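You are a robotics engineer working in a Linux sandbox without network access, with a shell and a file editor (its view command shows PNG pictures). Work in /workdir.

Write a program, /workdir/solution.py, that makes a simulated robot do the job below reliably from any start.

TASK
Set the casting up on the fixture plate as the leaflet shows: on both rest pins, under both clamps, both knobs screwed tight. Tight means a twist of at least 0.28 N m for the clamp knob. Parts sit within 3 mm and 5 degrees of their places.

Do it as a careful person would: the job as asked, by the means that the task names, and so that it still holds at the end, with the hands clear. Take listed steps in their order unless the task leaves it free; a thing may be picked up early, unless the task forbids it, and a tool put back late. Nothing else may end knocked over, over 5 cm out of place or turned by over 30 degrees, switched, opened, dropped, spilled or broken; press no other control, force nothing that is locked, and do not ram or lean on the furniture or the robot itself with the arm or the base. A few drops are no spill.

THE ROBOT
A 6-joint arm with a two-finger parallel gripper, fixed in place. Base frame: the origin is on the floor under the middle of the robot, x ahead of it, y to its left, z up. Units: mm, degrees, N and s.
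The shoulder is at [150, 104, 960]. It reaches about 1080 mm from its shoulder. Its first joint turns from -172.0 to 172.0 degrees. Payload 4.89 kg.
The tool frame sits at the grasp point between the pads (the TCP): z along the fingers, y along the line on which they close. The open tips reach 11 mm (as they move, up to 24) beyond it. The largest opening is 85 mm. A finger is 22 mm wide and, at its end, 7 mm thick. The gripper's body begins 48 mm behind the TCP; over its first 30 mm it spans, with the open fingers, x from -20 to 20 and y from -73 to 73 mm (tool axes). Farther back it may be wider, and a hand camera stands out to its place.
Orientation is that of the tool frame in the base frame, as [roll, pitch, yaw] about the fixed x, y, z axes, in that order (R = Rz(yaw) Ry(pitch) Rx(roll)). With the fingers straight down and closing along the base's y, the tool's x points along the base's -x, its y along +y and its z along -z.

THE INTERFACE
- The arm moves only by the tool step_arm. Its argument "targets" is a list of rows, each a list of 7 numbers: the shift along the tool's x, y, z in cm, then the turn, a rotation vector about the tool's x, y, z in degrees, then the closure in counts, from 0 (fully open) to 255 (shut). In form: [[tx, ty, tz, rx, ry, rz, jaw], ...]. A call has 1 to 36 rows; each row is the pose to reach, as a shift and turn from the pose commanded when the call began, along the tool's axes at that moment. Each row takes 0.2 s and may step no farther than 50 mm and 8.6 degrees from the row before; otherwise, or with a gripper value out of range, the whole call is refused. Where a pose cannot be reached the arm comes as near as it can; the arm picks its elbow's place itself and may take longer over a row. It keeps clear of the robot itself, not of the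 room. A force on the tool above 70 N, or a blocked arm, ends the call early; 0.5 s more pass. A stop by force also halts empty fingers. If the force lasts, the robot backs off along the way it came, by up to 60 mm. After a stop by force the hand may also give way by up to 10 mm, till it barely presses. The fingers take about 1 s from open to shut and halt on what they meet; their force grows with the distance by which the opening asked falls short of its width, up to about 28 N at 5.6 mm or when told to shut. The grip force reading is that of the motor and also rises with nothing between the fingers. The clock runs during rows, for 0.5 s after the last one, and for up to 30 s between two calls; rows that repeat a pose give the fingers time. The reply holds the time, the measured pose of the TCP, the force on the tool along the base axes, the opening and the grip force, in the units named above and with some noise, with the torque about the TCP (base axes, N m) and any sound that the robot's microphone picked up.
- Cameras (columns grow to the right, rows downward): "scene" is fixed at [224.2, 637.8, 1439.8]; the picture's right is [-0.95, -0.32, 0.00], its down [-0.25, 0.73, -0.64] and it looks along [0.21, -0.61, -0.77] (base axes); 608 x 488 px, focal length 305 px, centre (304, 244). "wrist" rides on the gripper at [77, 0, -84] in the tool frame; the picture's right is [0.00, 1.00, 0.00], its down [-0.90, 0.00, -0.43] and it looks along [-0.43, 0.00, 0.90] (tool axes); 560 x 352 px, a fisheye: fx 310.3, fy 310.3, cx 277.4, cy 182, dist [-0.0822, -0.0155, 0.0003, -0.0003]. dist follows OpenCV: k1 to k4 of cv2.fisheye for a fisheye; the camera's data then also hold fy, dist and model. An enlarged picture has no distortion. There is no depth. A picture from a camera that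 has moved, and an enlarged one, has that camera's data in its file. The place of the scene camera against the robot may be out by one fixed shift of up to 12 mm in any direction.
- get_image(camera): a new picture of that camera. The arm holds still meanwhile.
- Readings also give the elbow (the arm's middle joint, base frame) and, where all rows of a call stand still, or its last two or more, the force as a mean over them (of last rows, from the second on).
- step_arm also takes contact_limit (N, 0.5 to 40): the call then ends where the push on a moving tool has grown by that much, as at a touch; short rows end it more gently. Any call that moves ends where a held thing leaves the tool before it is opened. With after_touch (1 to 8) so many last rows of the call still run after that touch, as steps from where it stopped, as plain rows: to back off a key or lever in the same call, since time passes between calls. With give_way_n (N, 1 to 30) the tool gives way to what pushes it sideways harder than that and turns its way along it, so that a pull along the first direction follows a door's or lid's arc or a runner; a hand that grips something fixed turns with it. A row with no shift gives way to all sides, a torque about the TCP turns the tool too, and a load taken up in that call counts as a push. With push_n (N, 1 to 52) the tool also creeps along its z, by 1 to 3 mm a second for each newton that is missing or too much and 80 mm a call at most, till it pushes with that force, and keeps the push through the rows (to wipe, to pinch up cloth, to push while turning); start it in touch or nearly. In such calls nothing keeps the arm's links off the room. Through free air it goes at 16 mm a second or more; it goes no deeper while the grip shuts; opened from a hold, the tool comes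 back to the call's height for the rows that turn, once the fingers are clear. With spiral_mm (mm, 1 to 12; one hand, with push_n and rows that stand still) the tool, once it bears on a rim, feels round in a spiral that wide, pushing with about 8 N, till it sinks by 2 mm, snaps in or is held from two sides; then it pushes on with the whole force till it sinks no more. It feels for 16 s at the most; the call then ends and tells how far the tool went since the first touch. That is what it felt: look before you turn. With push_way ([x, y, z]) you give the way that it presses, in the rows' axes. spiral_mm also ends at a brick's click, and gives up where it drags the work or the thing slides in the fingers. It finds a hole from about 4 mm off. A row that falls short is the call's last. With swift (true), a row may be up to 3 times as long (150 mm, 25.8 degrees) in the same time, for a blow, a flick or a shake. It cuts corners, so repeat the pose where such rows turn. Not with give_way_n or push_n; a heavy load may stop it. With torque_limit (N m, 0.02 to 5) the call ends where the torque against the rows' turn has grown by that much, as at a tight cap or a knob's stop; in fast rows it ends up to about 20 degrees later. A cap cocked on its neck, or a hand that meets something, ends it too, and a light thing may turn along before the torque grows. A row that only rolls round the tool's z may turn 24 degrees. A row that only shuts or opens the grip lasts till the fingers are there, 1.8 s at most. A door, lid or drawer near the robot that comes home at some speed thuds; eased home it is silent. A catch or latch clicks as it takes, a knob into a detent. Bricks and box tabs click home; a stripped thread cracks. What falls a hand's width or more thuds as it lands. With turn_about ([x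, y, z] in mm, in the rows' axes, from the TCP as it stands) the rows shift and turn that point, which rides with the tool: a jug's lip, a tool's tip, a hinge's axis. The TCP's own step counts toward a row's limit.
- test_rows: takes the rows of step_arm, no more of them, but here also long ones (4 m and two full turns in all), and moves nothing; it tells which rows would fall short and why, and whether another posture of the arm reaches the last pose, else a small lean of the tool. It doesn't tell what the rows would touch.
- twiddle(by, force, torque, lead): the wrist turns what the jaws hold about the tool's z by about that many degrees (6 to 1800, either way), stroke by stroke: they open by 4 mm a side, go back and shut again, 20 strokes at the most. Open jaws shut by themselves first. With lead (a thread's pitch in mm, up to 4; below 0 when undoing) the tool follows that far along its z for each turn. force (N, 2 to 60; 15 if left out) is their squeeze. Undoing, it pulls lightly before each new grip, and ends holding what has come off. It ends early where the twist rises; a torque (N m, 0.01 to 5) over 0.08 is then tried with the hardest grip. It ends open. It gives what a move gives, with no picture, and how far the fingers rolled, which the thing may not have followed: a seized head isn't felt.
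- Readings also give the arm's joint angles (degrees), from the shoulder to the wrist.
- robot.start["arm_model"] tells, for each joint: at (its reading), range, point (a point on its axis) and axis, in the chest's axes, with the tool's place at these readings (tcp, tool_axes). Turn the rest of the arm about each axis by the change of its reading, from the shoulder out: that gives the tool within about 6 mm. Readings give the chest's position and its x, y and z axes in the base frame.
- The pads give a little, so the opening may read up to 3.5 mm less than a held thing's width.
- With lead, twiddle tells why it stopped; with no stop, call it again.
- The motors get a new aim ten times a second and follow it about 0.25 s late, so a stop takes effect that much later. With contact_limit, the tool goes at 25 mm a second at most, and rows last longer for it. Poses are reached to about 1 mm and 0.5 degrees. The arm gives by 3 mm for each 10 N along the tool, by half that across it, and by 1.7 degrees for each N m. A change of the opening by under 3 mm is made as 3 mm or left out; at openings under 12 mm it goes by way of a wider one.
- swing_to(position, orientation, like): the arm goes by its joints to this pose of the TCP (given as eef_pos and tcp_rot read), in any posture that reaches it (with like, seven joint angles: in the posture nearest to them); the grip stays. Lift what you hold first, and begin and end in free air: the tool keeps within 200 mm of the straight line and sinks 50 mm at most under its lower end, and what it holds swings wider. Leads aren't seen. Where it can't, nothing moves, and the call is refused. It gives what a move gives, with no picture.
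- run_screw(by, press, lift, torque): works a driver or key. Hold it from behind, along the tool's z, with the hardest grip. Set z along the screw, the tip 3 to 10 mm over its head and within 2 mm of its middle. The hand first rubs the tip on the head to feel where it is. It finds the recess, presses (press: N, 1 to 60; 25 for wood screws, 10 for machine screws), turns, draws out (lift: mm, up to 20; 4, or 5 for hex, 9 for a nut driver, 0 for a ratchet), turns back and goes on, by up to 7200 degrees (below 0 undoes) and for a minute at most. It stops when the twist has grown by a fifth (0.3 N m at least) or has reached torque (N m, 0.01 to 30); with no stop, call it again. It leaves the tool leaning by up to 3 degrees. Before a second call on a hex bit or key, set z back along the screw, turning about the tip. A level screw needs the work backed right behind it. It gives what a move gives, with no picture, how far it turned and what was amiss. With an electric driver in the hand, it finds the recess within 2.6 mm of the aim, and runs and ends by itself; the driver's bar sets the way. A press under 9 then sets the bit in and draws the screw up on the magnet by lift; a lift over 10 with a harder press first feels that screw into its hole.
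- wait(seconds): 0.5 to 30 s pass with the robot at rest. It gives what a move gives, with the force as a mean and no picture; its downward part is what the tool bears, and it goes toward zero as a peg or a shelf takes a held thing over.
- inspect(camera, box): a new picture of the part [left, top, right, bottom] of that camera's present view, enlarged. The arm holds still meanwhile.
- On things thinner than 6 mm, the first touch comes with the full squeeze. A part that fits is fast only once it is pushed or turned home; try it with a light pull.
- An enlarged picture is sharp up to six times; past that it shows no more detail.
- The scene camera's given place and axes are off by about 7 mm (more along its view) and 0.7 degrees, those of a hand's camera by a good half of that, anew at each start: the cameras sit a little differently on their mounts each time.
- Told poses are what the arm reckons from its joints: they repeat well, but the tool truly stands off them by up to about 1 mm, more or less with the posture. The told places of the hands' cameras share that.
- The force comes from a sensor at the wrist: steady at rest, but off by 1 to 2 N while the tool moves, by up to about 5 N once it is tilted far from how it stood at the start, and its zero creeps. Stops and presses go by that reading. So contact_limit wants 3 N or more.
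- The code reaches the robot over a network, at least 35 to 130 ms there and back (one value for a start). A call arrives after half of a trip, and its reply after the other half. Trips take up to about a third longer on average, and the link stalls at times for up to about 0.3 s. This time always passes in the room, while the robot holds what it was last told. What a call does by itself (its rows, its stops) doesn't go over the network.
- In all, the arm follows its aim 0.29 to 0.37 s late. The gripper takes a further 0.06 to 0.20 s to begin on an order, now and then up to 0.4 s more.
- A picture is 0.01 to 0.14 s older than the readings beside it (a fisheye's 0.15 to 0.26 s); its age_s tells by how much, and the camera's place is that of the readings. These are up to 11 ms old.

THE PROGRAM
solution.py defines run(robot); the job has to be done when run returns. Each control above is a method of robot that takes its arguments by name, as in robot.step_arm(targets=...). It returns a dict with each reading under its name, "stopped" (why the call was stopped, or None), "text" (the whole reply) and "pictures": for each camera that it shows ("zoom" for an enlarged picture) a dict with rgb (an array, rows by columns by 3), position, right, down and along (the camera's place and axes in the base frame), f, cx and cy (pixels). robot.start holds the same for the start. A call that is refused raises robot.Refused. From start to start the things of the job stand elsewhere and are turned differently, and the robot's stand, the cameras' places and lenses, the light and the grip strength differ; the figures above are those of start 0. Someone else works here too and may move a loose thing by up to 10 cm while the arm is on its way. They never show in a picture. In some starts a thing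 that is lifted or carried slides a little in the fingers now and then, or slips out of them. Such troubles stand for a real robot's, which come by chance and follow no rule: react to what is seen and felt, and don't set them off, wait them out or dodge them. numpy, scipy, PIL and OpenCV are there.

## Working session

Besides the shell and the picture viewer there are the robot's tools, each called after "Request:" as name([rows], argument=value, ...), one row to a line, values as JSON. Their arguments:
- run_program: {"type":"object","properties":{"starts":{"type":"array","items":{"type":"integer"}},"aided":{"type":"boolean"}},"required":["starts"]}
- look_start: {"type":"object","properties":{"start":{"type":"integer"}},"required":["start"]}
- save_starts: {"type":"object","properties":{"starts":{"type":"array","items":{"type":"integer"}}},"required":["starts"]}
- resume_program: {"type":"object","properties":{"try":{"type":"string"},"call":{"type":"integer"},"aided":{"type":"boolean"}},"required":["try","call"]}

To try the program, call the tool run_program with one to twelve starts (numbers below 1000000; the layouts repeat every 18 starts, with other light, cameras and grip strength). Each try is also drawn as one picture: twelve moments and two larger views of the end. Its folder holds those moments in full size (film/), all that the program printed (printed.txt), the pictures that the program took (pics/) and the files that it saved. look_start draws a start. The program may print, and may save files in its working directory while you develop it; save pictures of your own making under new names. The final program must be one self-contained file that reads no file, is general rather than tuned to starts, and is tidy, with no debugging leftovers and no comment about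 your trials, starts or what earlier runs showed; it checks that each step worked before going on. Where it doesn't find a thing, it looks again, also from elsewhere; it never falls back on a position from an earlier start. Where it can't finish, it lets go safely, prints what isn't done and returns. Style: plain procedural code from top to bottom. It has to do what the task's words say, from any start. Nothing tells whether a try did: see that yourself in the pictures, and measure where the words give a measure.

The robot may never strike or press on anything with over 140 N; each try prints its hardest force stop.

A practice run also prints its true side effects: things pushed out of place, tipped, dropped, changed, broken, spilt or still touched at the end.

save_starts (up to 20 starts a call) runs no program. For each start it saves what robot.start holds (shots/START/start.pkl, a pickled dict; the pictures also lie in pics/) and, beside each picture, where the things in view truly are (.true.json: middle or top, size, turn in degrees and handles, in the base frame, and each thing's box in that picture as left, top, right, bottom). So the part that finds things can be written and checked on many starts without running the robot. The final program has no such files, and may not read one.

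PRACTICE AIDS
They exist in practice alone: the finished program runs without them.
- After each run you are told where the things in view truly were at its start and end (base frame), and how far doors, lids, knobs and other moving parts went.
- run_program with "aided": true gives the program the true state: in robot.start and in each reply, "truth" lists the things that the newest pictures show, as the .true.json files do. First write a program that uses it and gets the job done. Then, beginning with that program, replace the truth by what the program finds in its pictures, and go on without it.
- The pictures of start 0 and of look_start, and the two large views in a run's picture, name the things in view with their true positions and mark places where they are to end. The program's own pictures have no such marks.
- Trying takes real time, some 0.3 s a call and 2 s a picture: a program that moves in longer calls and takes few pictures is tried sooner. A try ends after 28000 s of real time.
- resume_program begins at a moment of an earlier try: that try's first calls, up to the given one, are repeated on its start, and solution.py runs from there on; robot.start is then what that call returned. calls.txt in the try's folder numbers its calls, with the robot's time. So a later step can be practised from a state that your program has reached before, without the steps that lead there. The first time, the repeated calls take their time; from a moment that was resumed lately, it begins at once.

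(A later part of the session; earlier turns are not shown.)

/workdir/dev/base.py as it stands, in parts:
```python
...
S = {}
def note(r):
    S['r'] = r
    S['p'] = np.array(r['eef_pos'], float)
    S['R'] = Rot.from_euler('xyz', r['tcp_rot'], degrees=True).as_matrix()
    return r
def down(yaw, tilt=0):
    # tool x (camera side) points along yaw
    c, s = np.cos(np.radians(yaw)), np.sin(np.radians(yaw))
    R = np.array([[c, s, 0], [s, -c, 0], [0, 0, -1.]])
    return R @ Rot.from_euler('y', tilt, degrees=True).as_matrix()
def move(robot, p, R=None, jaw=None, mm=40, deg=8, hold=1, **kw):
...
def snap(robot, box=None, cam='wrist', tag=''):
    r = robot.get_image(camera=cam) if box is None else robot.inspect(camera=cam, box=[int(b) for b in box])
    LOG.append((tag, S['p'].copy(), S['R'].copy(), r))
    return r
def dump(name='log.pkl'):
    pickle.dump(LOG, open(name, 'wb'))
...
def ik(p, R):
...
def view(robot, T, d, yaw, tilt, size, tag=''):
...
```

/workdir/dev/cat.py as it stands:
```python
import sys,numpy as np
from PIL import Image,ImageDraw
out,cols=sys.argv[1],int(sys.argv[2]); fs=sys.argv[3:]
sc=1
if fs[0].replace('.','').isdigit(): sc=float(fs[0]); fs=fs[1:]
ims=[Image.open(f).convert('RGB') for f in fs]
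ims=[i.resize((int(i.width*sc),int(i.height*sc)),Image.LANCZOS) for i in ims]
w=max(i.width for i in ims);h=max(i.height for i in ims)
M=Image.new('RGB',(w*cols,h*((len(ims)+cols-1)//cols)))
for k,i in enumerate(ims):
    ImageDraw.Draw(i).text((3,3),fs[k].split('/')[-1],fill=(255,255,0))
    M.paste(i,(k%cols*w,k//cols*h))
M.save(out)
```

Request:
run_program(starts=[12], aided=true)

```text
start 12: the program crashed; ended at 75 s after 53 calls; force stops 0; side effects: none; picture: runs/004_start12/film.png
truly, at the start (base frame, mm): bearing casting middle [445.0, 695.0, 761.0], turned 171.0 degrees; rest pin middle [474.0, 443.0, 763.0], turned -172.0 degrees; heel clamp middle [413.0, 458.0, 754.0], turned 119.0 degrees; rest pin middle [689.0, 648.0, 763.0], turned -113.0 degrees; heel clamp middle [547.0, 239.0, 754.0], turned 119.0 degrees; clamp knob middle [703.0, 495.0, 760.0], turned -164.0 degrees; clamp knob middle [868.0, 307.0, 760.0], turned -114.0 degrees
truly, at the end (base frame, mm): bearing casting middle [445.0, 695.0, 761.0], turned 171.0 degrees; rest pin middle [474.0, 443.0, 763.0], turned -172.0 degrees; heel clamp middle [413.0, 458.0, 754.0], turned 119.0 degrees; rest pin middle [689.0, 648.0, 763.0], turned -113.0 degrees; heel clamp middle [547.0, 239.0, 754.0], turned 119.0 degrees; clamp knob middle [703.0, 495.0, 760.0], turned -164.0 degrees; clamp knob middle [868.0, 307.0, 760.0], turned -114.0 degrees
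[0.1 0.1 0.1] None
plate [ 33.2  32.6   0.   79.8 118.   81.6 123.6] [33.3, 32.6, 0.0, 79.8, 118.0, 81.9, 123.6] [-0.3  0.3 -0.2] None
plate [ 43.1  51.2   0.   44.7  78.2 108.  -44.1] [43.0, 51.2, 0.0, 44.5, 78.1, 107.7, -44.2] [ 0.3 -0.1 -0.1] None
plate [  31.9   35.     0.    74.6  109.6   90.  -103.1] [31.9, 35.0, 0.0, 74.7, 109.8, 90.1, -103.2] [0.4 0.  0.5] None
plate [  41.5   30.4    0.    87.3  130.5  105.5 -130.3] [41.5, 30.4, 0.0, 87.2, 130.4, 105.5, -130.0] [-0.2  0.3  0.4] None
plate [ 45.4  25.7   0.  100.3 140.3 104.1  43.6] [45.3, 25.6, 0.0, 100.4, 140.6, 103.9, 43.5] [ 0.5 -0.4  0.7] None
stud [ 48.7  31.5   0.  106.6 162.9 115.5  43. ] [48.7, 31.6, 0.0, 106.5, 163.0, 115.6, 42.9] [ 0.8  0.2 -0.4] None
stud [  58.9   58.2    0.   104.1  224.9  145.8 -156.8] [58.8, 56.0, 0.0, 105.0, 223.9, 145.5, -157.0] [ 0.1  0.3 16.5] stopped in row 4: the arm was blocked (forearm on something outside); the commanded pose is now the measured one
pin [ 43.6  40.1   0.   82.5 104.8 107.8 -43.6] [59.5, 48.3, 0.0, 105.7, 199.9, 150.8, -135.2] [-20.5  38.2  56.1] None
pin [ 15.2  23.2   0.  126.2 159.9  56.4 -71.7] [15.2, 23.3, 0.0, 126.2, 159.7, 56.4, -71.8] [-0.8  0.3 -0.2] None
pin [ -3.2  46.7   0.  132.9 162.   10.5  72.1] [-3.2, 47.0, 0.0, 133.0, 163.5, 10.5, 73.0] [0.2 0.4 0.1] None
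casting [43.3 58.7  0.  45.  87.7 70.5 49.6] [43.3, 58.6, 0.0, 45.2, 88.0, 70.3, 49.7] [ 0.2 -0.1  0. ] None
casting [ 63.5  47.6   0.   75.5 132.9 118.5  69.9] [63.5, 47.6, 0.0, 75.5, 132.9, 118.4, 70.1] [-0.2 -0.1  0. ] None
skip casting 100 -30 None
skip casting 261 80 None
Traceback (most recent call last):
  File "solution.py", line 84, in run
    view(robot,T,d,yaw,tilt,size,tag)
    ~~~~^^^^^^^^^^^^^^^^^^^^^^^^^^^^^
  File "solution.py", line 66, in view
    note(robot.swing_to(position=hi.tolist(), orientation=Rot.from_matrix(R).as_euler('xyz', degrees=True).tolist(), like=q.tolist()))
         ~~~~~~~~~~~~~~^^^^^^^^^^^^^^^^^^^^^^^^^^^^^^^^^^^^^^^^^^^^^^^^^^^^^^^^^^^^^^^^^^^^^^^^^^^^^^^^^^^^^^^^^^^^^^^^^^^^^^^^^^^^^^
Refused: it found no way there; nothing moved
```

```bash
cd /workdir; P=runs/004_start12/pics; ls $P/*zoom.png | wc -l; python3 dev/cat.py dev/a.png 4 0.8 $(ls $P/*zoom.png | head -8);  python3 dev/cat.py dev/b.png 4 0.85 $(ls $P/*zoom.png | tail -n +9)
```

```text
15
```

View /workdir/dev/a.png

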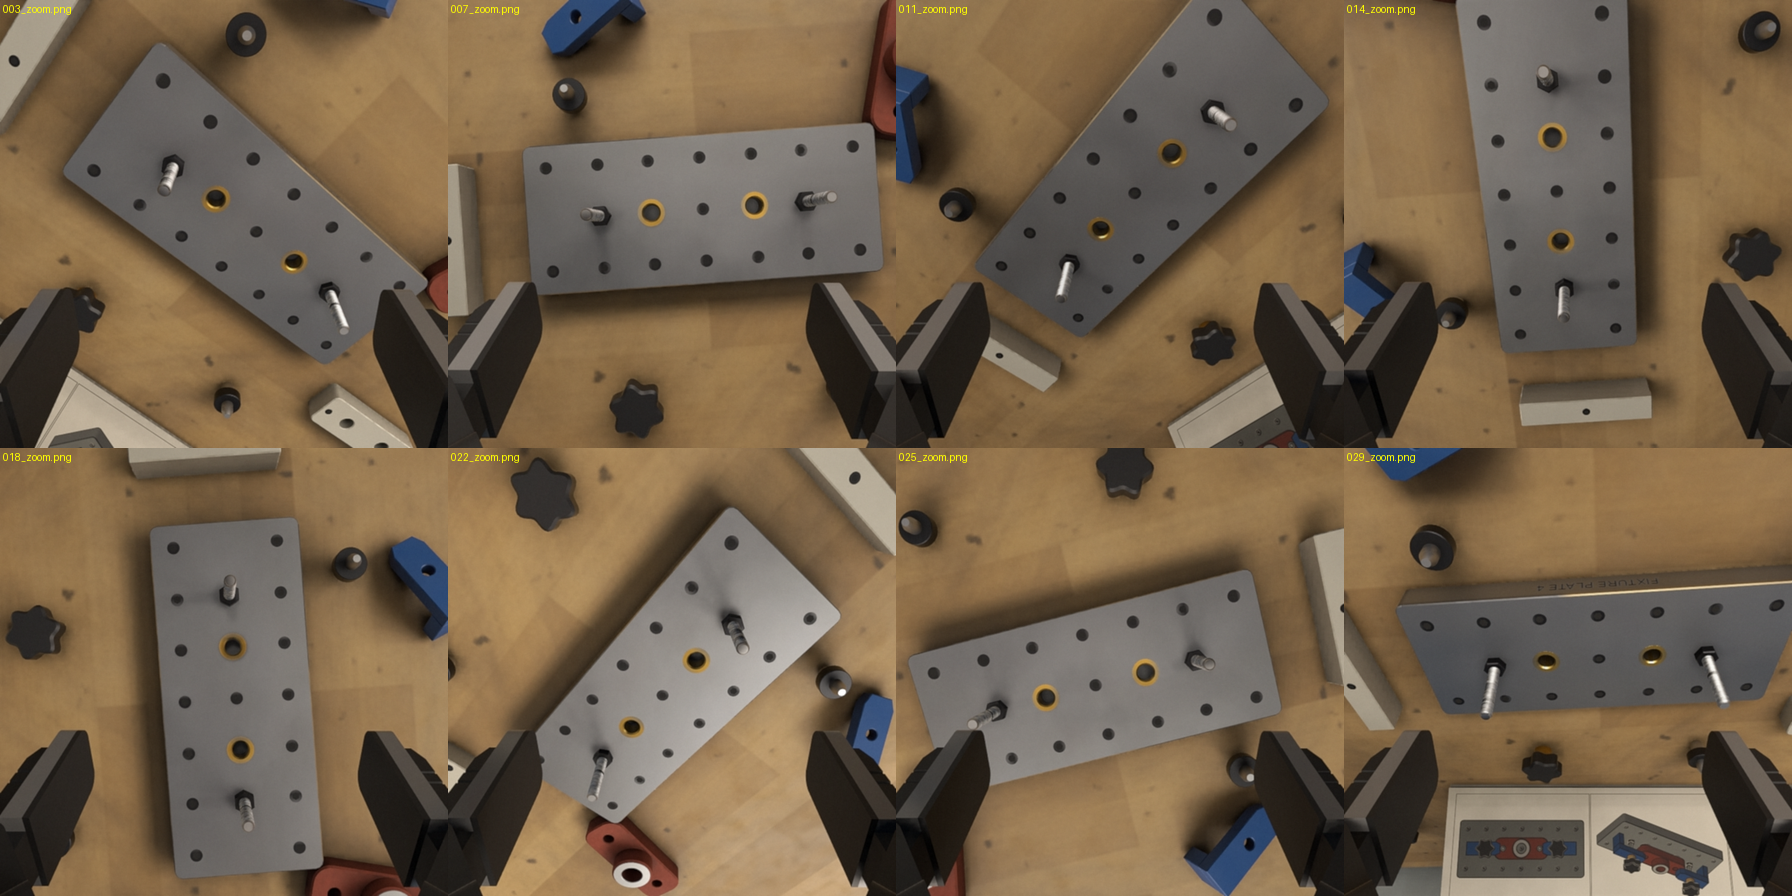

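View /workdir/dev/b.png

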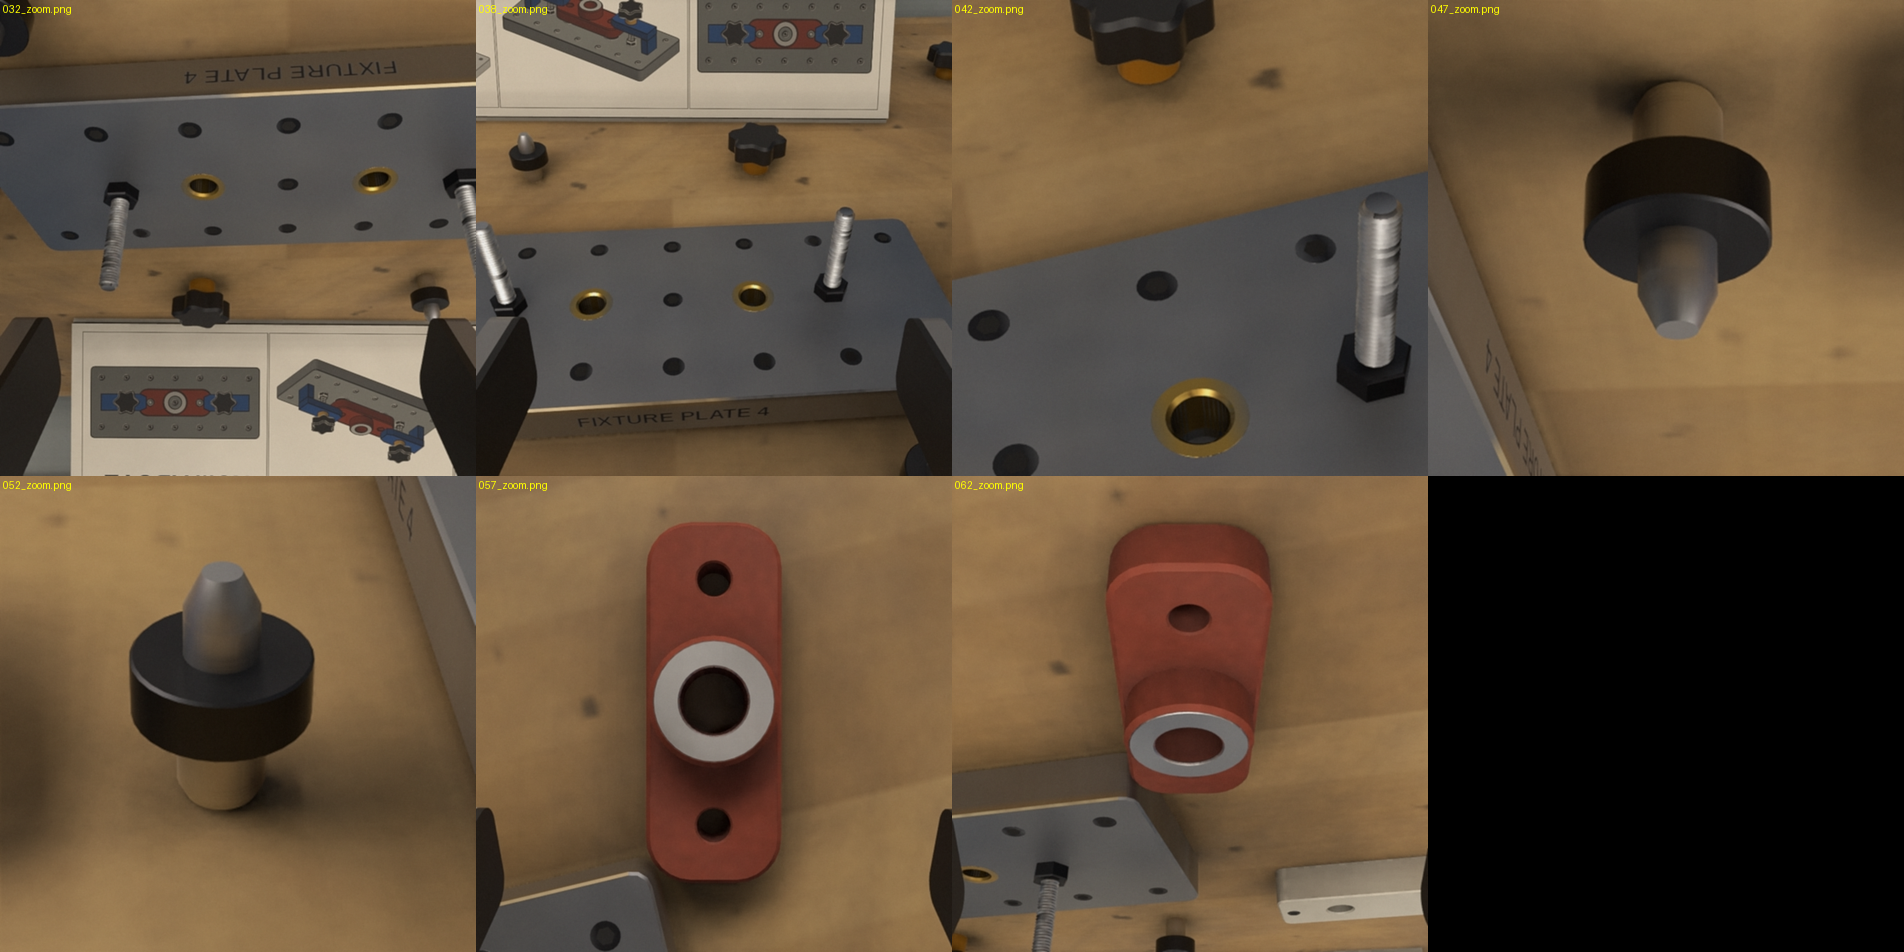

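```bash
cd /workdir; cat dev/base.py > solution.py; cat >> solution.py <<'E'
def scene(robot,T,size):
    c=robot.start['pictures']['scene']; v=np.array(T)-c['position']; z=v@c['along']
    u,w=c['cx']+c['f']*(v@c['right'])/z,c['cy']+c['f']*(v@c['down'])/z; h=c['f']*size/2/z
    snap(robot,[max(0,u-h*1.25),max(0,w-h),min(608,u+h*1.25),min(488,w+h)],'scene','hand')
def run(robot):
    note(robot.start); S['jaw']=0
    for T,size,views,tag in [
        ([547,239,758],90,[(209,25,190),(209,-35,200),(119,-30,200),(200,0,200),(299,-30,200)],'clamp'),
        ([868,307,760],60,[(200,0,170),(200,-35,190)],'knob'),([703,495,760],60,[(200,25,170),(150,-30,200)],'knob'),
        ([445,695,761],130,[(261,-35,220)],'casting')]:
        for yaw,tilt,d in views:
            view(robot,T,d,yaw,tilt,size,tag)
            dump()
    move(robot,[450,600,1000],down(250))
    for yaw,tilt,jaw in [(270,-50,0),(180,-50,0),(180,-50,128),(180,-50,255)]:
        R=down(yaw)
        R=Rot.from_euler('y',-40 if yaw==180 else 40,degrees=True).as_matrix()@R
        R=Rot.from_euler('y',40,degrees=True).as_matrix()@down(yaw)
        print(ik(np.array([400,600,980.]),R))
        r=move(robot,[400,600,980],R,jaw=jaw,hold=6)
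        print(r['text'])
        scene(robot,S['p']-90*S['R'][:,2],300)
        snap(robot,tag='hand')
    dump()
    for j in [0,30,60,90,120,150,180,210,240,255]:
        r=move(robot,S['p'],jaw=j,hold=3); print(j,r['grip_width'],r['finger_force'],r['eef_pos'],r['time'])
E
```

```text
(no output)
```

Request:
run_program(starts=[12], aided=true)

```text
start 12: the program ran to its end; ended at 85 s after 58 calls; force stops 0; side effects: none; picture: runs/005_start12/film.png
truly, at the start (base frame, mm): bearing casting middle [445.0, 695.0, 761.0], turned 171.0 degrees; rest pin middle [474.0, 443.0, 763.0], turned -172.0 degrees; heel clamp middle [413.0, 458.0, 754.0], turned 119.0 degrees; rest pin middle [689.0, 648.0, 763.0], turned -113.0 degrees; heel clamp middle [547.0, 239.0, 754.0], turned 119.0 degrees; clamp knob middle [703.0, 495.0, 760.0], turned -164.0 degrees; clamp knob middle [868.0, 307.0, 760.0], turned -114.0 degrees
truly, at the end (base frame, mm): bearing casting middle [445.0, 695.0, 761.0], turned 171.0 degrees; rest pin middle [474.0, 443.0, 763.0], turned -172.0 degrees; heel clamp middle [413.0, 458.0, 754.0], turned 119.0 degrees; rest pin middle [689.0, 648.0, 763.0], turned -113.0 degrees; heel clamp middle [547.0, 239.0, 754.0], turned 119.0 degrees; clamp knob middle [703.0, 495.0, 760.0], turned -164.0 degrees
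38229   0.          53.46952767  64.5725151
  65.30950345 -56.77653022]
time: 56.7
eef_pos: [400.7, 600.0, 979.5]
tcp_rot: [140.0, 0.3, -90.1]
contact_force: [1.1, 1.0, 0.5]
mean force: [0.66, 0.87, 0.42]
torque: [-0.1, 0.16, 0.21]
grip_width: 85.3
finger_force: 0.0
joint angles: [40.4, 43.5, 0.0, 53.7, 64.9, 65.1, -56.9]
elbow: [278.0, 194.9, 1268.0]
joints allow a turn about the tool's z of: [230.0, -110.0]
chest position: [-0.0, -0.1, 959.9]
chest axes: [[1.0, 0.0, 0.0], [0.0, 1.0, 0.0], [0.0, 0.0, 1.0]]
[40.53039301 43.63138229  0.         53.46952767 64.5725151  65.30950345
 33.22346978]
time: 61.1
eef_pos: [400.1, 600.0, 979.8]
tcp_rot: [-179.6, -40.0, 179.8]
contact_force: [-0.4, 1.1, -0.3]
mean force: [0.0, 1.13, -0.19]
torque: [-0.1, 0.07, 0.2]
grip_width: 85.3
finger_force: 0.1
joint angles: [40.6, 43.8, 0.0, 53.1, 64.3, 65.5, 33.4]
elbow: [279.0, 197.0, 1266.9]
joints allow a turn about the tool's z of: [140.0, -200.0]
chest position: [-0.0, -0.1, 959.9]
chest axes: [[1.0, 0.0, 0.0], [0.0, 1.0, 0.0], [0.0, 0.0, 1.0]]
[40.53039301 43.63138229  0.         53.46952767 64.5725151  65.30950345
 33.22346978]
time: 63.3
eef_pos: [399.9, 599.8, 980.3]
tcp_rot: [180.0, -39.9, -179.9]
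contact_force: [0.1, 0.8, 0.2]
mean force: [0.15, 1.04, 0.26]
torque: [-0.08, 0.08, 0.18]
grip_width: 42.8
finger_force: 0.1
joint angles: [40.6, 43.6, 0.0, 53.5, 64.6, 65.4, 33.2]
elbow: [278.0, 196.0, 1268.1]
joints allow a turn about the tool's z of: [140.0, -200.0]
chest position: [-0.0, -0.1, 959.9]
chest axes: [[1.0, 0.0, 0.0], [0.0, 1.0, 0.0], [0.0, 0.0, 1.0]]
[40.53039301 43.63138229  0.         53.46952767 64.5725151  65.30950345
 33.22346978]
time: 65.5
eef_pos: [399.9, 600.0, 980.3]
tcp_rot: [180.0, -39.9, -179.9]
contact_force: [0.0, 0.8, 0.5]
mean force: [0.13, 1.02, 0.26]
torque: [-0.08, 0.04, 0.17]
grip_width: 0.0
finger_force: 28.3
joint angles: [40.6, 43.6, 0.0, 53.5, 64.6, 65.4, 33.2]
elbow: [278.0, 196.0, 1268.1]
joints allow a turn about the tool's z of: [140.0, -200.0]
chest position: [-0.0, -0.1, 959.9]
chest axes: [[1.0, 0.0, 0.0], [0.0, 1.0, 0.0], [0.0, 0.0, 1.0]]
0 85.3 0.1 [399.9, 600.0, 980.3] 68.4
30 75.1 0.1 [399.9, 600.0, 980.3] 70.3
60 65.3 0.0 [399.9, 600.0, 980.3] 72.2
90 55.1 0.0 [399.9, 600.0, 980.3] 74.1
120 45.2 0.0 [399.9, 600.0, 980.3] 75.8
150 35.4 0.1 [399.9, 600.0, 980.3] 77.6
180 25.2 0.1 [399.9, 600.0, 980.3] 79.5
210 15.3 0.2 [399.9, 600.0, 980.3] 81.4
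240 4.4 0.0 [399.9, 600.0, 980.3] 83.3
255 0.0 28.8 [399.9, 600.0, 980.3] 85.0
```

```bash
cd /workdir; P=runs/005_start12/pics; ls $P/*zoom.png | wc -l; python3 dev/cat.py dev/a.png 5 0.7 $(ls $P/*zoom.png | head -10);  python3 dev/cat.py dev/b.png 4 0.8 $(ls $P/*zoom.png | tail -n 4) $(ls $P/*wrist.png | tail -n 4)
```

```text
13
```

View /workdir/dev/a.png

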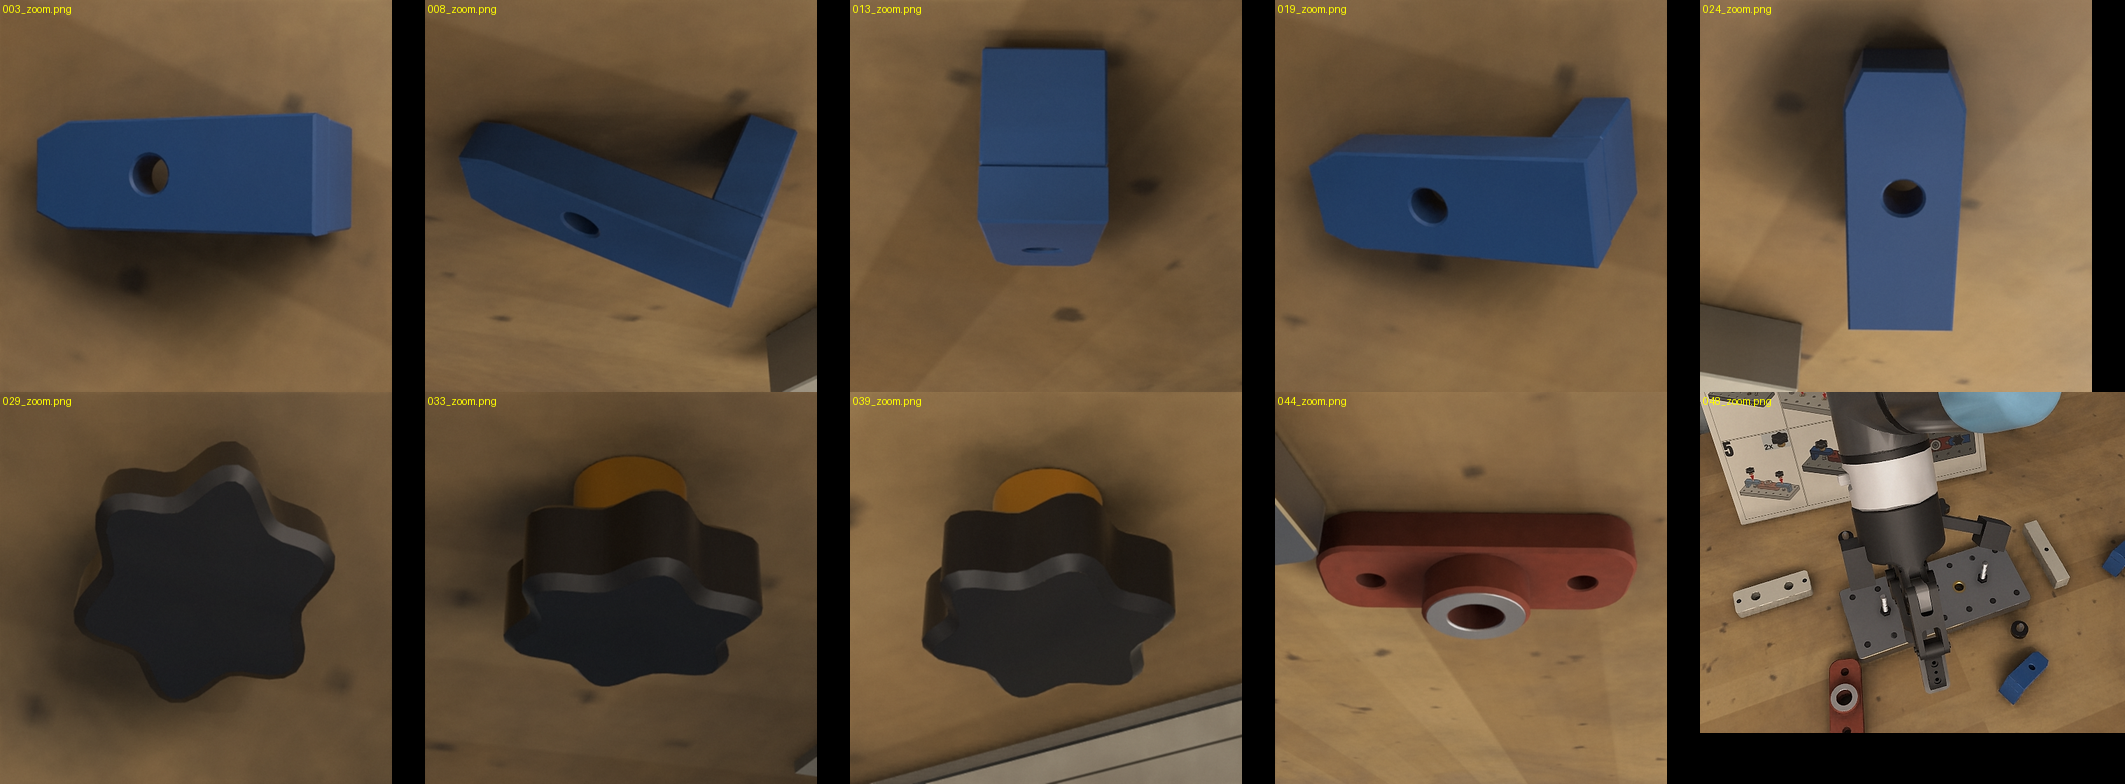

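View /workdir/dev/b.png

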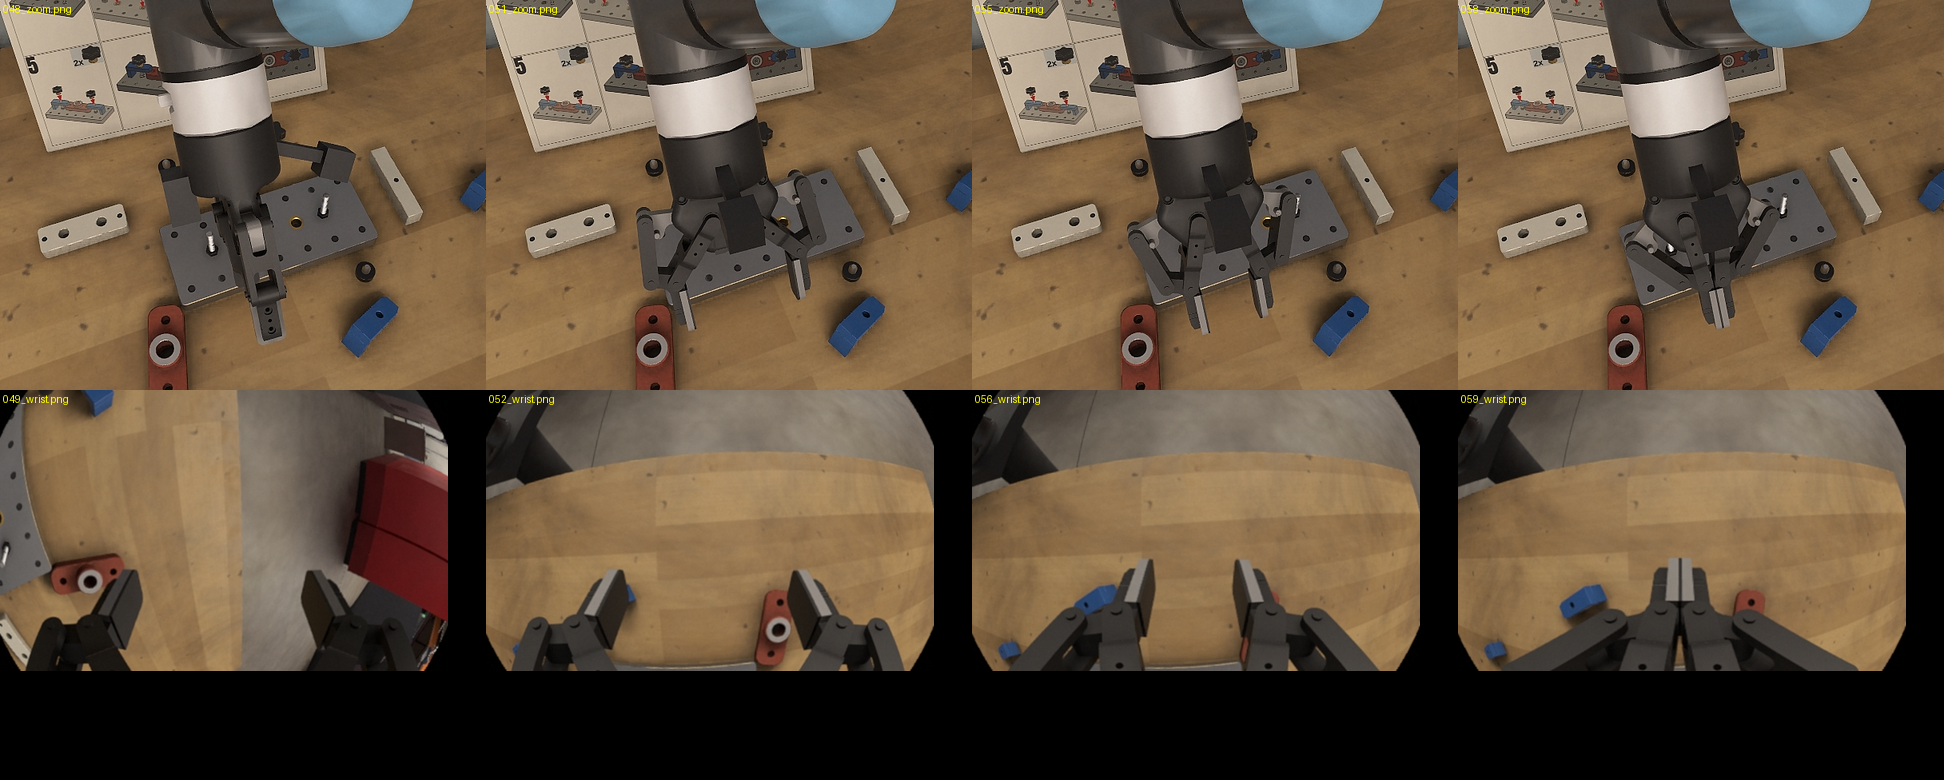

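```bash
cd /workdir; cat > dev/util.py <<'E'
import json,glob,pickle,numpy as np,cv2
from PIL import Image
from scipy.spatial.transform import Rotation as Rot
from scipy.optimize import least_squares
np.set_printoptions(precision=2,suppress=True,linewidth=200)
def load(f):
    c=json.load(open(f.replace('.png','.json')))
    for k in ('position','right','down','along','dist'):
        if k in c: c[k]=np.array(c[k],float)
    c['rgb']=np.array(Image.open(f).convert('RGB')); c['file']=f
    return c
def cam(c,h):
    R=np.array([c['right'],c['down'],c['along']]).T
    return R@Rot.from_rotvec(np.radians(h[3:6])).as_matrix(), c['position']+R@h[:3]
def proj(c,h,X):
    R,p=cam(c,h); v=(np.atleast_2d(X)-p)@R
    f=c['f']*(1+(h[6] if len(h)>6 else 0)/100)
    return v[:,:2]/v[:,2:]*f+[c['cx'],c['cy']]
def ray(c,h,uv):
    R,p=cam(c,h); uv=np.atleast_2d(uv)
    d=np.c_[(uv-[c['cx'],c['cy']])/c['f'],np.ones(len(uv))]@R.T
    return p,d/np.linalg.norm(d,axis=1)[:,None]
def onz(c,h,uv,z):
    p,d=ray(c,h,uv); return p+d*((z-p[2])/d[:,2:])
E
cat > dev/cal0.py <<'E'
from util import *
from scipy.ndimage import map_coordinates
cs=[load(f) for f in sorted(glob.glob('../runs/004_start12/pics/*zoom.png'))[:11]]
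def blobs(c):
    g=cv2.GaussianBlur(c['rgb'].astype(np.float32).mean(2),(0,0),1)
    k=int(c['f']/280*18)|1
    bg=cv2.morphologyEx(g,cv2.MORPH_CLOSE,cv2.getStructuringElement(cv2.MORPH_ELLIPSE,(k,k)))
    m=(g<0.75*bg).astype(np.uint8)
    out=[]
    for ct in cv2.findContours(m,cv2.RETR_EXTERNAL,cv2.CHAIN_APPROX_NONE)[0]:
        if len(ct)<15: continue
        e=cv2.fitEllipse(ct); a=cv2.contourArea(ct)
        if abs(a/(np.pi/4*e[1][0]*e[1][1])-1)<.04 and e[1][0]/e[1][1]>.4: out.append([*e[0],e[1][1]+1])
    return np.array(out)
h=np.zeros(7)
B=[blobs(c) for c in cs]
X=onz(cs[1],h,B[1][:,:2],766); print(np.c_[X,B[1][:,2]*280/cs[1]['f']])
G=np.array([[i,j] for i in range(-3,4) for j in (-1,1)]+[[0,0]])
def holes(p):
    a=np.radians(p[3]);x=np.array([np.cos(a),np.sin(a),0]);y=np.array([-np.sin(a),np.cos(a),0])
    return p[:3]+np.outer(G[:,0]*p[4],x)+np.outer(G[:,1]*p[5],y)
c0=X[np.argmin(np.linalg.norm(X[:,:2]-[555,545],axis=1))]
x=np.r_[c0,94,38,38,h,0,0]
for it,th in enumerate([12,6,2,1]):
    obs=[]
    for c,b in zip(cs,B):
        W=onz(c,x[6:13],b[:,:2],x[2]);H=holes(x)
        D=np.linalg.norm(W[:,None]-H[None],axis=2)
        k=np.where(D.min(0)<th)[0]; obs.append((k,b[D.argmin(0)[k],:2]))
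    f=lambda x:np.concatenate([(proj(c,x[6:13],holes(x)[k])+x[13:15]-u).ravel() for c,(k,u) in zip(cs,obs) if len(k)])
    r=least_squares(f,x,loss='soft_l1',f_scale=.5);x=r.x
    print(x,len(r.fun),np.std(r.fun))
for c,(k,u) in zip(cs,obs):
    e=onz(c,x[6:13],u-x[13:15],x[2])-holes(x)[k]; print(len(k),e.mean(0),e.std(0),c['cx'],c['cy'],c['f'])
np.save('cal12.npy',x)
E
cd dev; python3 cal0.py
```

```text
Traceback (most recent call last):
  File "/workdir/dev/cal0.py", line 16, in <module>
    B=[blobs(c) for c in cs]
       ~~~~~^^^
  File "/workdir/dev/cal0.py", line 13, in blobs
    if abs(a/(np.pi/4*e[1][0]*e[1][1])-1)<.04 and e[1][0]/e[1][1]>.4: out.append([*e[0],e[1][1]+1])
           ~^^~~~~~~~~~~~~~~~~~~~~~~~~
ZeroDivisionError: float division by zero
```

```bash
cd /workdir/dev; sed -i 's|if abs(a/(np.pi|if a>20 and abs(a/(np.pi|' cal0.py; python3 cal0.py
```

```text
Traceback (most recent call last):
  File "/workdir/dev/cal0.py", line 16, in <module>
    B=[blobs(c) for c in cs]
       ~~~~~^^^
  File "/workdir/dev/cal0.py", line 13, in blobs
    if a>20 and abs(a/(np.pi/4*e[1][0]*e[1][1])-1)<.04 and e[1][0]/e[1][1]>.4: out.append([*e[0],e[1][1]+1])
                    ~^^~~~~~~~~~~~~~~~~~~~~~~~~
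ZeroDivisionError: float division by zero
```

```bash
cd /workdir/dev; sed -i 's|if a>20 and|if a>20 and e[1][0]>2 and|' cal0.py; python3 cal0.py
```

```text
[[599.12 432.17 766.     9.13]
 [596.42 469.42 766.     9.54]
 [593.69 506.52 766.     9.32]
 [590.94 544.11 766.     9.44]
 [588.11 581.77 766.     9.23]
 [585.46 618.17 766.     9.43]
 [582.65 655.76 766.     9.44]
 [555.94 503.71 766.    14.19]
 [553.29 541.36 766.     9.32]
 [550.49 578.73 766.    14.22]
 [523.96 426.9  766.     9.11]
 [521.24 464.39 766.     9.32]
 [518.57 500.98 766.     9.12]
 [515.77 538.61 766.     9.36]
 [513.05 576.01 766.     9.32]
 [510.42 612.2  766.     8.98]
 [507.73 649.99 766.     9.35]]
[555.96 541.97 765.96  94.31  38.12  38.44  -0.     5.81  -3.02   0.55   0.05  -0.18  -0.98  -0.33  -0.13] 288 0.5489830240413361
[555.96 541.97 765.96  94.31  38.12  38.44  -0.     5.81  -3.02   0.55   0.05  -0.18  -0.98  -0.33  -0.13] 288 0.5489831221919307
[555.96 541.98 765.96  94.32  38.14  38.45   0.09   5.96  -3.26   0.58   0.02  -0.2   -0.93  -0.37  -0.17] 280 0.5358804385872914
[555.97 542.1  765.86  94.32  38.29  38.48   0.21   6.02  -4.21   0.59  -0.02  -0.19  -0.64  -0.48  -0.12] 200 0.5028480201244733
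10 [-0.27 -0.1   0.  ] [0.25 0.54 0.  ] 282.0 281.1 535.7
11 [0.25 0.24 0.  ] [0.2  0.43 0.  ] 282.0 281.0 481.0
10 [0.05 0.15 0.  ] [0.23 0.48 0.  ] 282.0 281.0 481.0
9 [-0.09 -0.04  0.  ] [0.21 0.38 0.  ] 282.0 281.0 481.0
9 [0.11 0.22 0.  ] [0.22 0.38 0.  ] 282.0 281.0 481.0
8 [-0.01  0.01  0.  ] [0.3  0.27 0.  ] 282.0 281.0 481.0
10 [-0.02 -0.23  0.  ] [0.2  0.45 0.  ] 282.0 281.0 481.0
11 [0.08 0.1  0.  ] [0.25 0.43 0.  ] 282.0 281.0 481.0
10 [ 0.2  -0.07  0.  ] [0.29 0.32 0.  ] 282.2 281.2 616.9
8 [ 0.6  -0.29  0.  ] [0.19 0.27 0.  ] 282.2 281.2 616.9
4 [0.13 0.   0.  ] [0.19 0.36 0.  ] 284.4 282.3 1551.4
```

```bash
cd /workdir/dev; cat > cal1.py <<'E'
from util import *
from scipy.ndimage import map_coordinates
cs=[load(f) for f in sorted(glob.glob('../runs/004_start12/pics/*zoom.png'))[:11]]
x=np.load('cal12.npy')
G=np.array([[i*38.3,j*38.4,0] for i in range(-3,4) for j in (-1,1)]+[[0,0,0],[-38,0,0],[38,0,0]])
rad=np.array([4.5]*15+[10,10])
def W(x,P):
    return P@Rot.from_euler('z',x[3],degrees=True).as_matrix().T+x[:3]
h=x[6:13].copy(); pose=x[:4].copy(); off=np.array([-.5,-.5])
th=np.linspace(0,2*np.pi,32,endpoint=False); ring=np.c_[np.cos(th),np.sin(th),0*th]
for it in range(3):
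    obs=[]
    for c in cs:
        im=cv2.GaussianBlur(c['rgb'].astype(np.float32),(0,0),.8)
        o=[]
        for k,g in enumerate(G):
            rr=rad[k]+np.linspace(-1.5,1.5,61)
            P=g+ring[:,None]*rr[None,:,None]
            uv=(proj(c,h,W(pose,P.reshape(-1,3)))+off).reshape(32,61,2).astype(np.float32)
            if uv.min()<0 or uv.max()>559: continue
            v=np.stack([map_coordinates(im[...,j],[uv[...,1],uv[...,0]],order=3) for j in range(3)],-1)
            v=v.mean(2) if k<15 else v[...,2]-v[...,0]
            d=np.gradient(v,axis=1); j=d.argmax(1); e=rr[j]
            A=np.c_[ring[:,:2],np.ones(32)]; s=np.linalg.lstsq(A,e,rcond=None)[0]
            if np.std(A@s-e)<.15: o.append([k,*(proj(c,h,W(pose,g+[s[0],s[1],0]))[0]+off),s[2]])
        obs.append(np.array(o))
    def f(z):
        P=np.c_[z[13:].reshape(-1,2),np.zeros(17)]
        return np.concatenate([(proj(c,z[4:11],W(z,P[o[:,0].astype(int)]))+z[11:13]-o[:,1:3]).ravel() for c,o in zip(cs,obs)]+[P.mean(0)*100,[P[:,0]@P[:,1]],(z[11:13]+.5)*1])
    r=least_squares(f,np.r_[pose,h,off,G[:,:2].ravel()],loss='soft_l1',f_scale=.5);z=r.x
    pose,h,off=z[:4],z[4:11],z[11:13];G[:,:2]=z[13:].reshape(-1,2)
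    print(pose,h,off,np.std(r.fun),len(r.fun))
print(G.T)
for c,o in zip(cs,obs):
    k=o[:,0].astype(int)
    e=(proj(c,h,W(pose,G[k]))+off-o[:,1:3]); print(len(k),e.mean(0),e.std(0),o[k<15,3].mean(),o[k>=15,3])
np.save('cal12b.npy',np.r_[pose,h])
E
python3 cal1.py
```

```text
[555.98 541.95 765.98  94.23] [ 0.03  5.76 -3.62  0.54  0.04 -0.13 -0.77] [-0.28 -0.2 ] 0.3821074896411777 314
[555.97 541.94 765.99  94.23] [-0.    5.77 -3.53  0.55  0.05 -0.14 -0.77] [-0.24 -0.23] 0.38679440348946026 312
[555.97 541.95 765.99  94.23] [ 0.    5.77 -3.53  0.55  0.05 -0.14 -0.77] [-0.24 -0.23] 0.386286526639601 312
[[-114.33 -114.33  -75.91  -76.02  -38.39  -38.58    0.12   -0.12   38.58   38.38   76.06   75.81  114.4   114.24   -0.03  -38.4    38.51]
 [ -38.52   38.35  -38.44   38.42  -38.46   38.42  -38.47   38.41  -38.46   38.41  -38.41   38.51  -38.32   38.49   -0.03    0.1    -0.01]
 [   0.      0.      0.      0.      0.      0.      0.      0.      0.      0.      0.      0.      0.      0.      0.      0.      0.  ]]
16 [-0.08  0.79] [0.09 0.15] 4.464508928571429 [9.93 9.9 ]
17 [-0.14 -0.36] [0.11 0.17] 4.509687499999999 [10.    9.97]
17 [-0.12  0.  ] [0.14 0.12] 4.4915625 [9.91 9.97]
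17 [ 0.18 -0.09] [0.14 0.17] 4.510833333333333 [ 9.96 10.  ]
15 [ 0.16 -0.28] [0.17 0.14] 4.510576923076922 [10.06 10.  ]
14 [ 0.04 -0.14] [0.13 0.14] 4.480989583333334 [9.89 9.85]
14 [ 0.16 -0.03] [0.1  0.09] 4.5140625000000005 [9.96 9.97]
15 [-0.08 -0.02] [0.14 0.13] 4.450520833333333 []
12 [0.21 0.1 ] [0.29 0.26] 4.520738636363635 [10.03]
12 [-0.71  0.82] [0.74 0.42] 4.526420454545454 [10.11]
4 [ 0.08 -0.24] [0.22 0.12] 4.644270833333334 [10.12]
```

```bash
cd /workdir/dev; cat > geo.py <<'E'
from util import *
from scipy.spatial import ConvexHull
from scipy.ndimage import map_coordinates
def shift(x,y,z):
    T=np.eye(4);T[:3,3]=x,y,z;return T
def turn(v):
    T=np.eye(4);T[:3,:3]=Rot.from_rotvec(v,degrees=True).as_matrix();return T
def apply(T,P): return P@T[:3,:3].T+T[:3,3]
def verts(core,profile):
    n=48 if max(r for r,z in profile)>2 else 8
    a=np.arange(n)*2*np.pi/n
    return np.array([(x+r*np.cos(t),y+r*np.sin(t),z) for x,y in core for r,z in profile for t in a])
def rect(a,b,x=0,y=0): return [(x+i*a,y+j*b) for i in (-1,1) for j in (-1,1)]
def bev(r,z0,z1,b,b2=None):
    b2=b if b2 is None else b2
    return [(r-b,z0),(r,z0+b),(r,z1-b2),(r-b2,z1)]
cal=np.load('cal12b.npy');h=cal[4:]
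def pj(c,P): return proj(c,h,P)-.25
def outlines(c,T,V):
    return [cv2.convexHull(pj(c,apply(T,v)).astype(np.float32))[:,0].astype(float) for v in V]
def sd(poly,pts):
    e=np.roll(poly,-1,0)-poly;n=np.c_[e[:,1],-e[:,0]];L=np.linalg.norm(n,axis=1);k=L>1e-3;n=n[k]/L[k,None]
    D=pts@n.T-(poly[k]*n).sum(1);j=D.argmax(1);return D.max(1),n[j]
def fitshape(cs,model,z0,prior,name,iters=(14,8,5,3,3),skip=None):
    z=np.array(z0,float)
    for L in iters:
        obs=[]
        for i,c in enumerate(cs):
            T,V=model(z,i);O=outlines(c,T,V);im=cv2.GaussianBlur(c['rgb'].astype(np.float32),(0,0),.8);o=[]
            for k,poly in enumerate(O):
                q=np.r_[poly,poly[:1]];s=np.r_[0,np.cumsum(np.linalg.norm(np.diff(q,axis=0),axis=1))];t=np.arange(0,s[-1],3)
                p=np.c_[np.interp(t,s,q[:,0]),np.interp(t,s,q[:,1])];n=sd(poly,p)[1]
                ok=(p.min(1)>5)&(p.max(1)<554)
                for m,other in enumerate(O):
                    if m!=k: ok&=sd(other,p)[0]>1.5
                if skip and skip(i,k): ok[:]=False
                p,n=p[ok],n[ok];rr=np.arange(-L,L+.01,.2);uv=p[:,None]+n[:,None]*rr[:,None]
                if not len(p): o.append((p,n));continue
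                v=np.stack([map_coordinates(im[...,j],[uv[...,1],uv[...,0]],order=3,mode='nearest') for j in range(3)],-1)
                g=np.linalg.norm(np.gradient(v,axis=1),axis=2)*5;j=g.argmax(1);ok=(g.max(1)>3)&(j>0)&(j<len(rr)-1)
                o.append((uv[np.arange(len(p)),j][ok],n[ok]))
            obs.append(o)
        def f(z):
            r=[]
            for i,c in enumerate(cs):
                T,V=model(z,i)
                for v,(p,n) in zip(V,obs[i]):
                    if len(p): r.append((pj(c,apply(T,v))@n.T).max(0)-(p*n).sum(1))
            return np.r_[np.concatenate(r),(z-z0)/prior]
        r=least_squares(f,z,loss='soft_l1',f_scale=.7,max_nfev=15);z=r.x
    print(name,z,np.median(abs(r.fun)))
    ims=[]
    for i,c in enumerate(cs):
        im=np.clip(c['rgb']*1.5,0,255).astype(np.uint8);T,V=model(z,i)
        for poly in outlines(c,T,V): cv2.polylines(im,[(poly*16).astype(np.int32)],True,(0,255,0),1,cv2.LINE_AA,4)
        ims.append(im)
    Image.fromarray(np.hstack(ims)).save(name+'.png')
    return z
E
cat > dims.py <<'E'
from geo import *
A='../runs/004_start12/pics/%03d_zoom.png';B='../runs/005_start12/pics/%03d_zoom.png'
def jit(z,i,n): return shift(*z[len(z)-3*n:].reshape(n,3)[i])
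def run(name,fs,m,z0,pr,**k):
    n=len(fs)
    def model(z,i):
        T,V=m(z,i);return jit(z,i,n)@T,V
    return fitshape([load(f) for f in fs],model,np.r_[z0,np.zeros(3*n)],np.r_[pr,np.full(3*n,.15)],name,**k)
O=[(0,0)]
run('pin',[A%47,A%52],lambda z,i:(shift(*z[:3]),[verts(O,[(z[3]-z[4],0),(z[3],z[4]),(z[3],10)]),verts(O,bev(z[11],z[5],z[6],.5)),verts(O,[(z[7],19),(z[7],z[8]),(z[9],z[10])])]),
    [474,443,746,6.4,1,9.6,19.2,4.8,27,2.5,33.6,12],[3,3,.3]+[2]*9)
run('casting',[A%57,A%62,B%44],lambda z,i:(shift(*z[:3])@turn([0,0,z[3]]),[verts(rect(z[4]-z[6],z[5]-z[6]),bev(z[6],0,z[7],z[8],z[12])),verts(O,[(z[9],14),(z[9],z[10]-z[11]),(z[9]-z[11],z[10])])]),
    [445,695,746,171,56,20.8,14,14.4,1,19.2,30.4,1,1],[3,3,.3,3]+[2]*9)
def clamp(z,i):
    toe,heel,w,cx,cy,t,H,ht,b=z[6:15]
    core=[(toe-b,s*(cy-b)) for s in (-1,1)]+[(cx,s*(w-b)) for s in (-1,1)]+[(heel+b,s*(w-b)) for s in (-1,1)]
    return shift(*z[:3])@turn([0,0,z[3]])@turn([0,z[4],0])@turn([z[5],0,0])@shift(0,0,-18.4),[verts(core,bev(b,t,H,b)),verts(rect(ht/2-b,w-b,heel+ht/2),bev(b,0,t+1,b))]
z=run('clamp',[B%k for k in (3,8,13,19,24)],clamp,[547,239,754,299,23,0,35.2,-35.2,12.8,27,9,24,36.8,11.2,.6],[3]*6+[.1]+[2]*8,iters=(25,14,8,5,3,3))
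T=clamp(z,0)[0]; np.save('clampT.npy',T)
def knob(z,i):
    p=z[:4] if i<2 else z[4:8]
    V=[apply(turn([0,0,a]),verts([(z[8],0),(-z[8],0),(0,z[9]),(0,-z[9])],bev(z[10],z[11],z[12],z[13],z[15]))) for a in (0,60,120)]
    return shift(*p[:3])@turn([0,0,p[3]]),V+[verts(O,bev(z[14],0,16,.3))]
run('knob',[B%k for k in (29,33,39)],knob,[868,307,746,-114,703,495,746,-164,14.5,9,5,14.4,27.2,1,9.6,1],[3,3,.3,30]*2+[2]*8,iters=(25,20,14,8,5,3,3))
E
python3 dims.py; python3 cat.py a.png 1 0.55 pin.png casting.png clamp.png knob.png
```

```text
pin [473.94 445.56 746.07   8.09   0.    11.31  18.11   4.61  24.42   1.85  31.2   13.61   0.05  -0.11  -0.06  -0.05   0.18   0.08] 0.7314658683689119
casting [444.17 694.6  746.17 170.96  56.67  21.29  14.75  15.94   0.    17.    30.15  -0.41   1.59  -0.06   0.14  -1.12   0.25   0.01   0.21  -0.06  -0.17   0.07] 0.33765469216808697
clamp [545.73 239.08 754.14 298.7   23.67  -0.18  35.09 -35.25  12.91  26.4    9.01  25.53  37.09  11.25   0.    -0.02   0.14  -0.22  -0.19   0.02  -0.03   0.04  -0.07   0.33  -0.18   0.     0.35  -0.32
  -0.    -0.28] 0.29407465569335045
knob [ 867.08  307.89  745.91 -114.7   703.02  494.57  746.05 -164.66   15.63   11.11    4.74   14.17   27.26   -0.      9.22    1.97   -0.01    0.15    0.06    0.01   -0.15   -0.14    0.     -0.
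    0.  ] 0.2435506681858044
```

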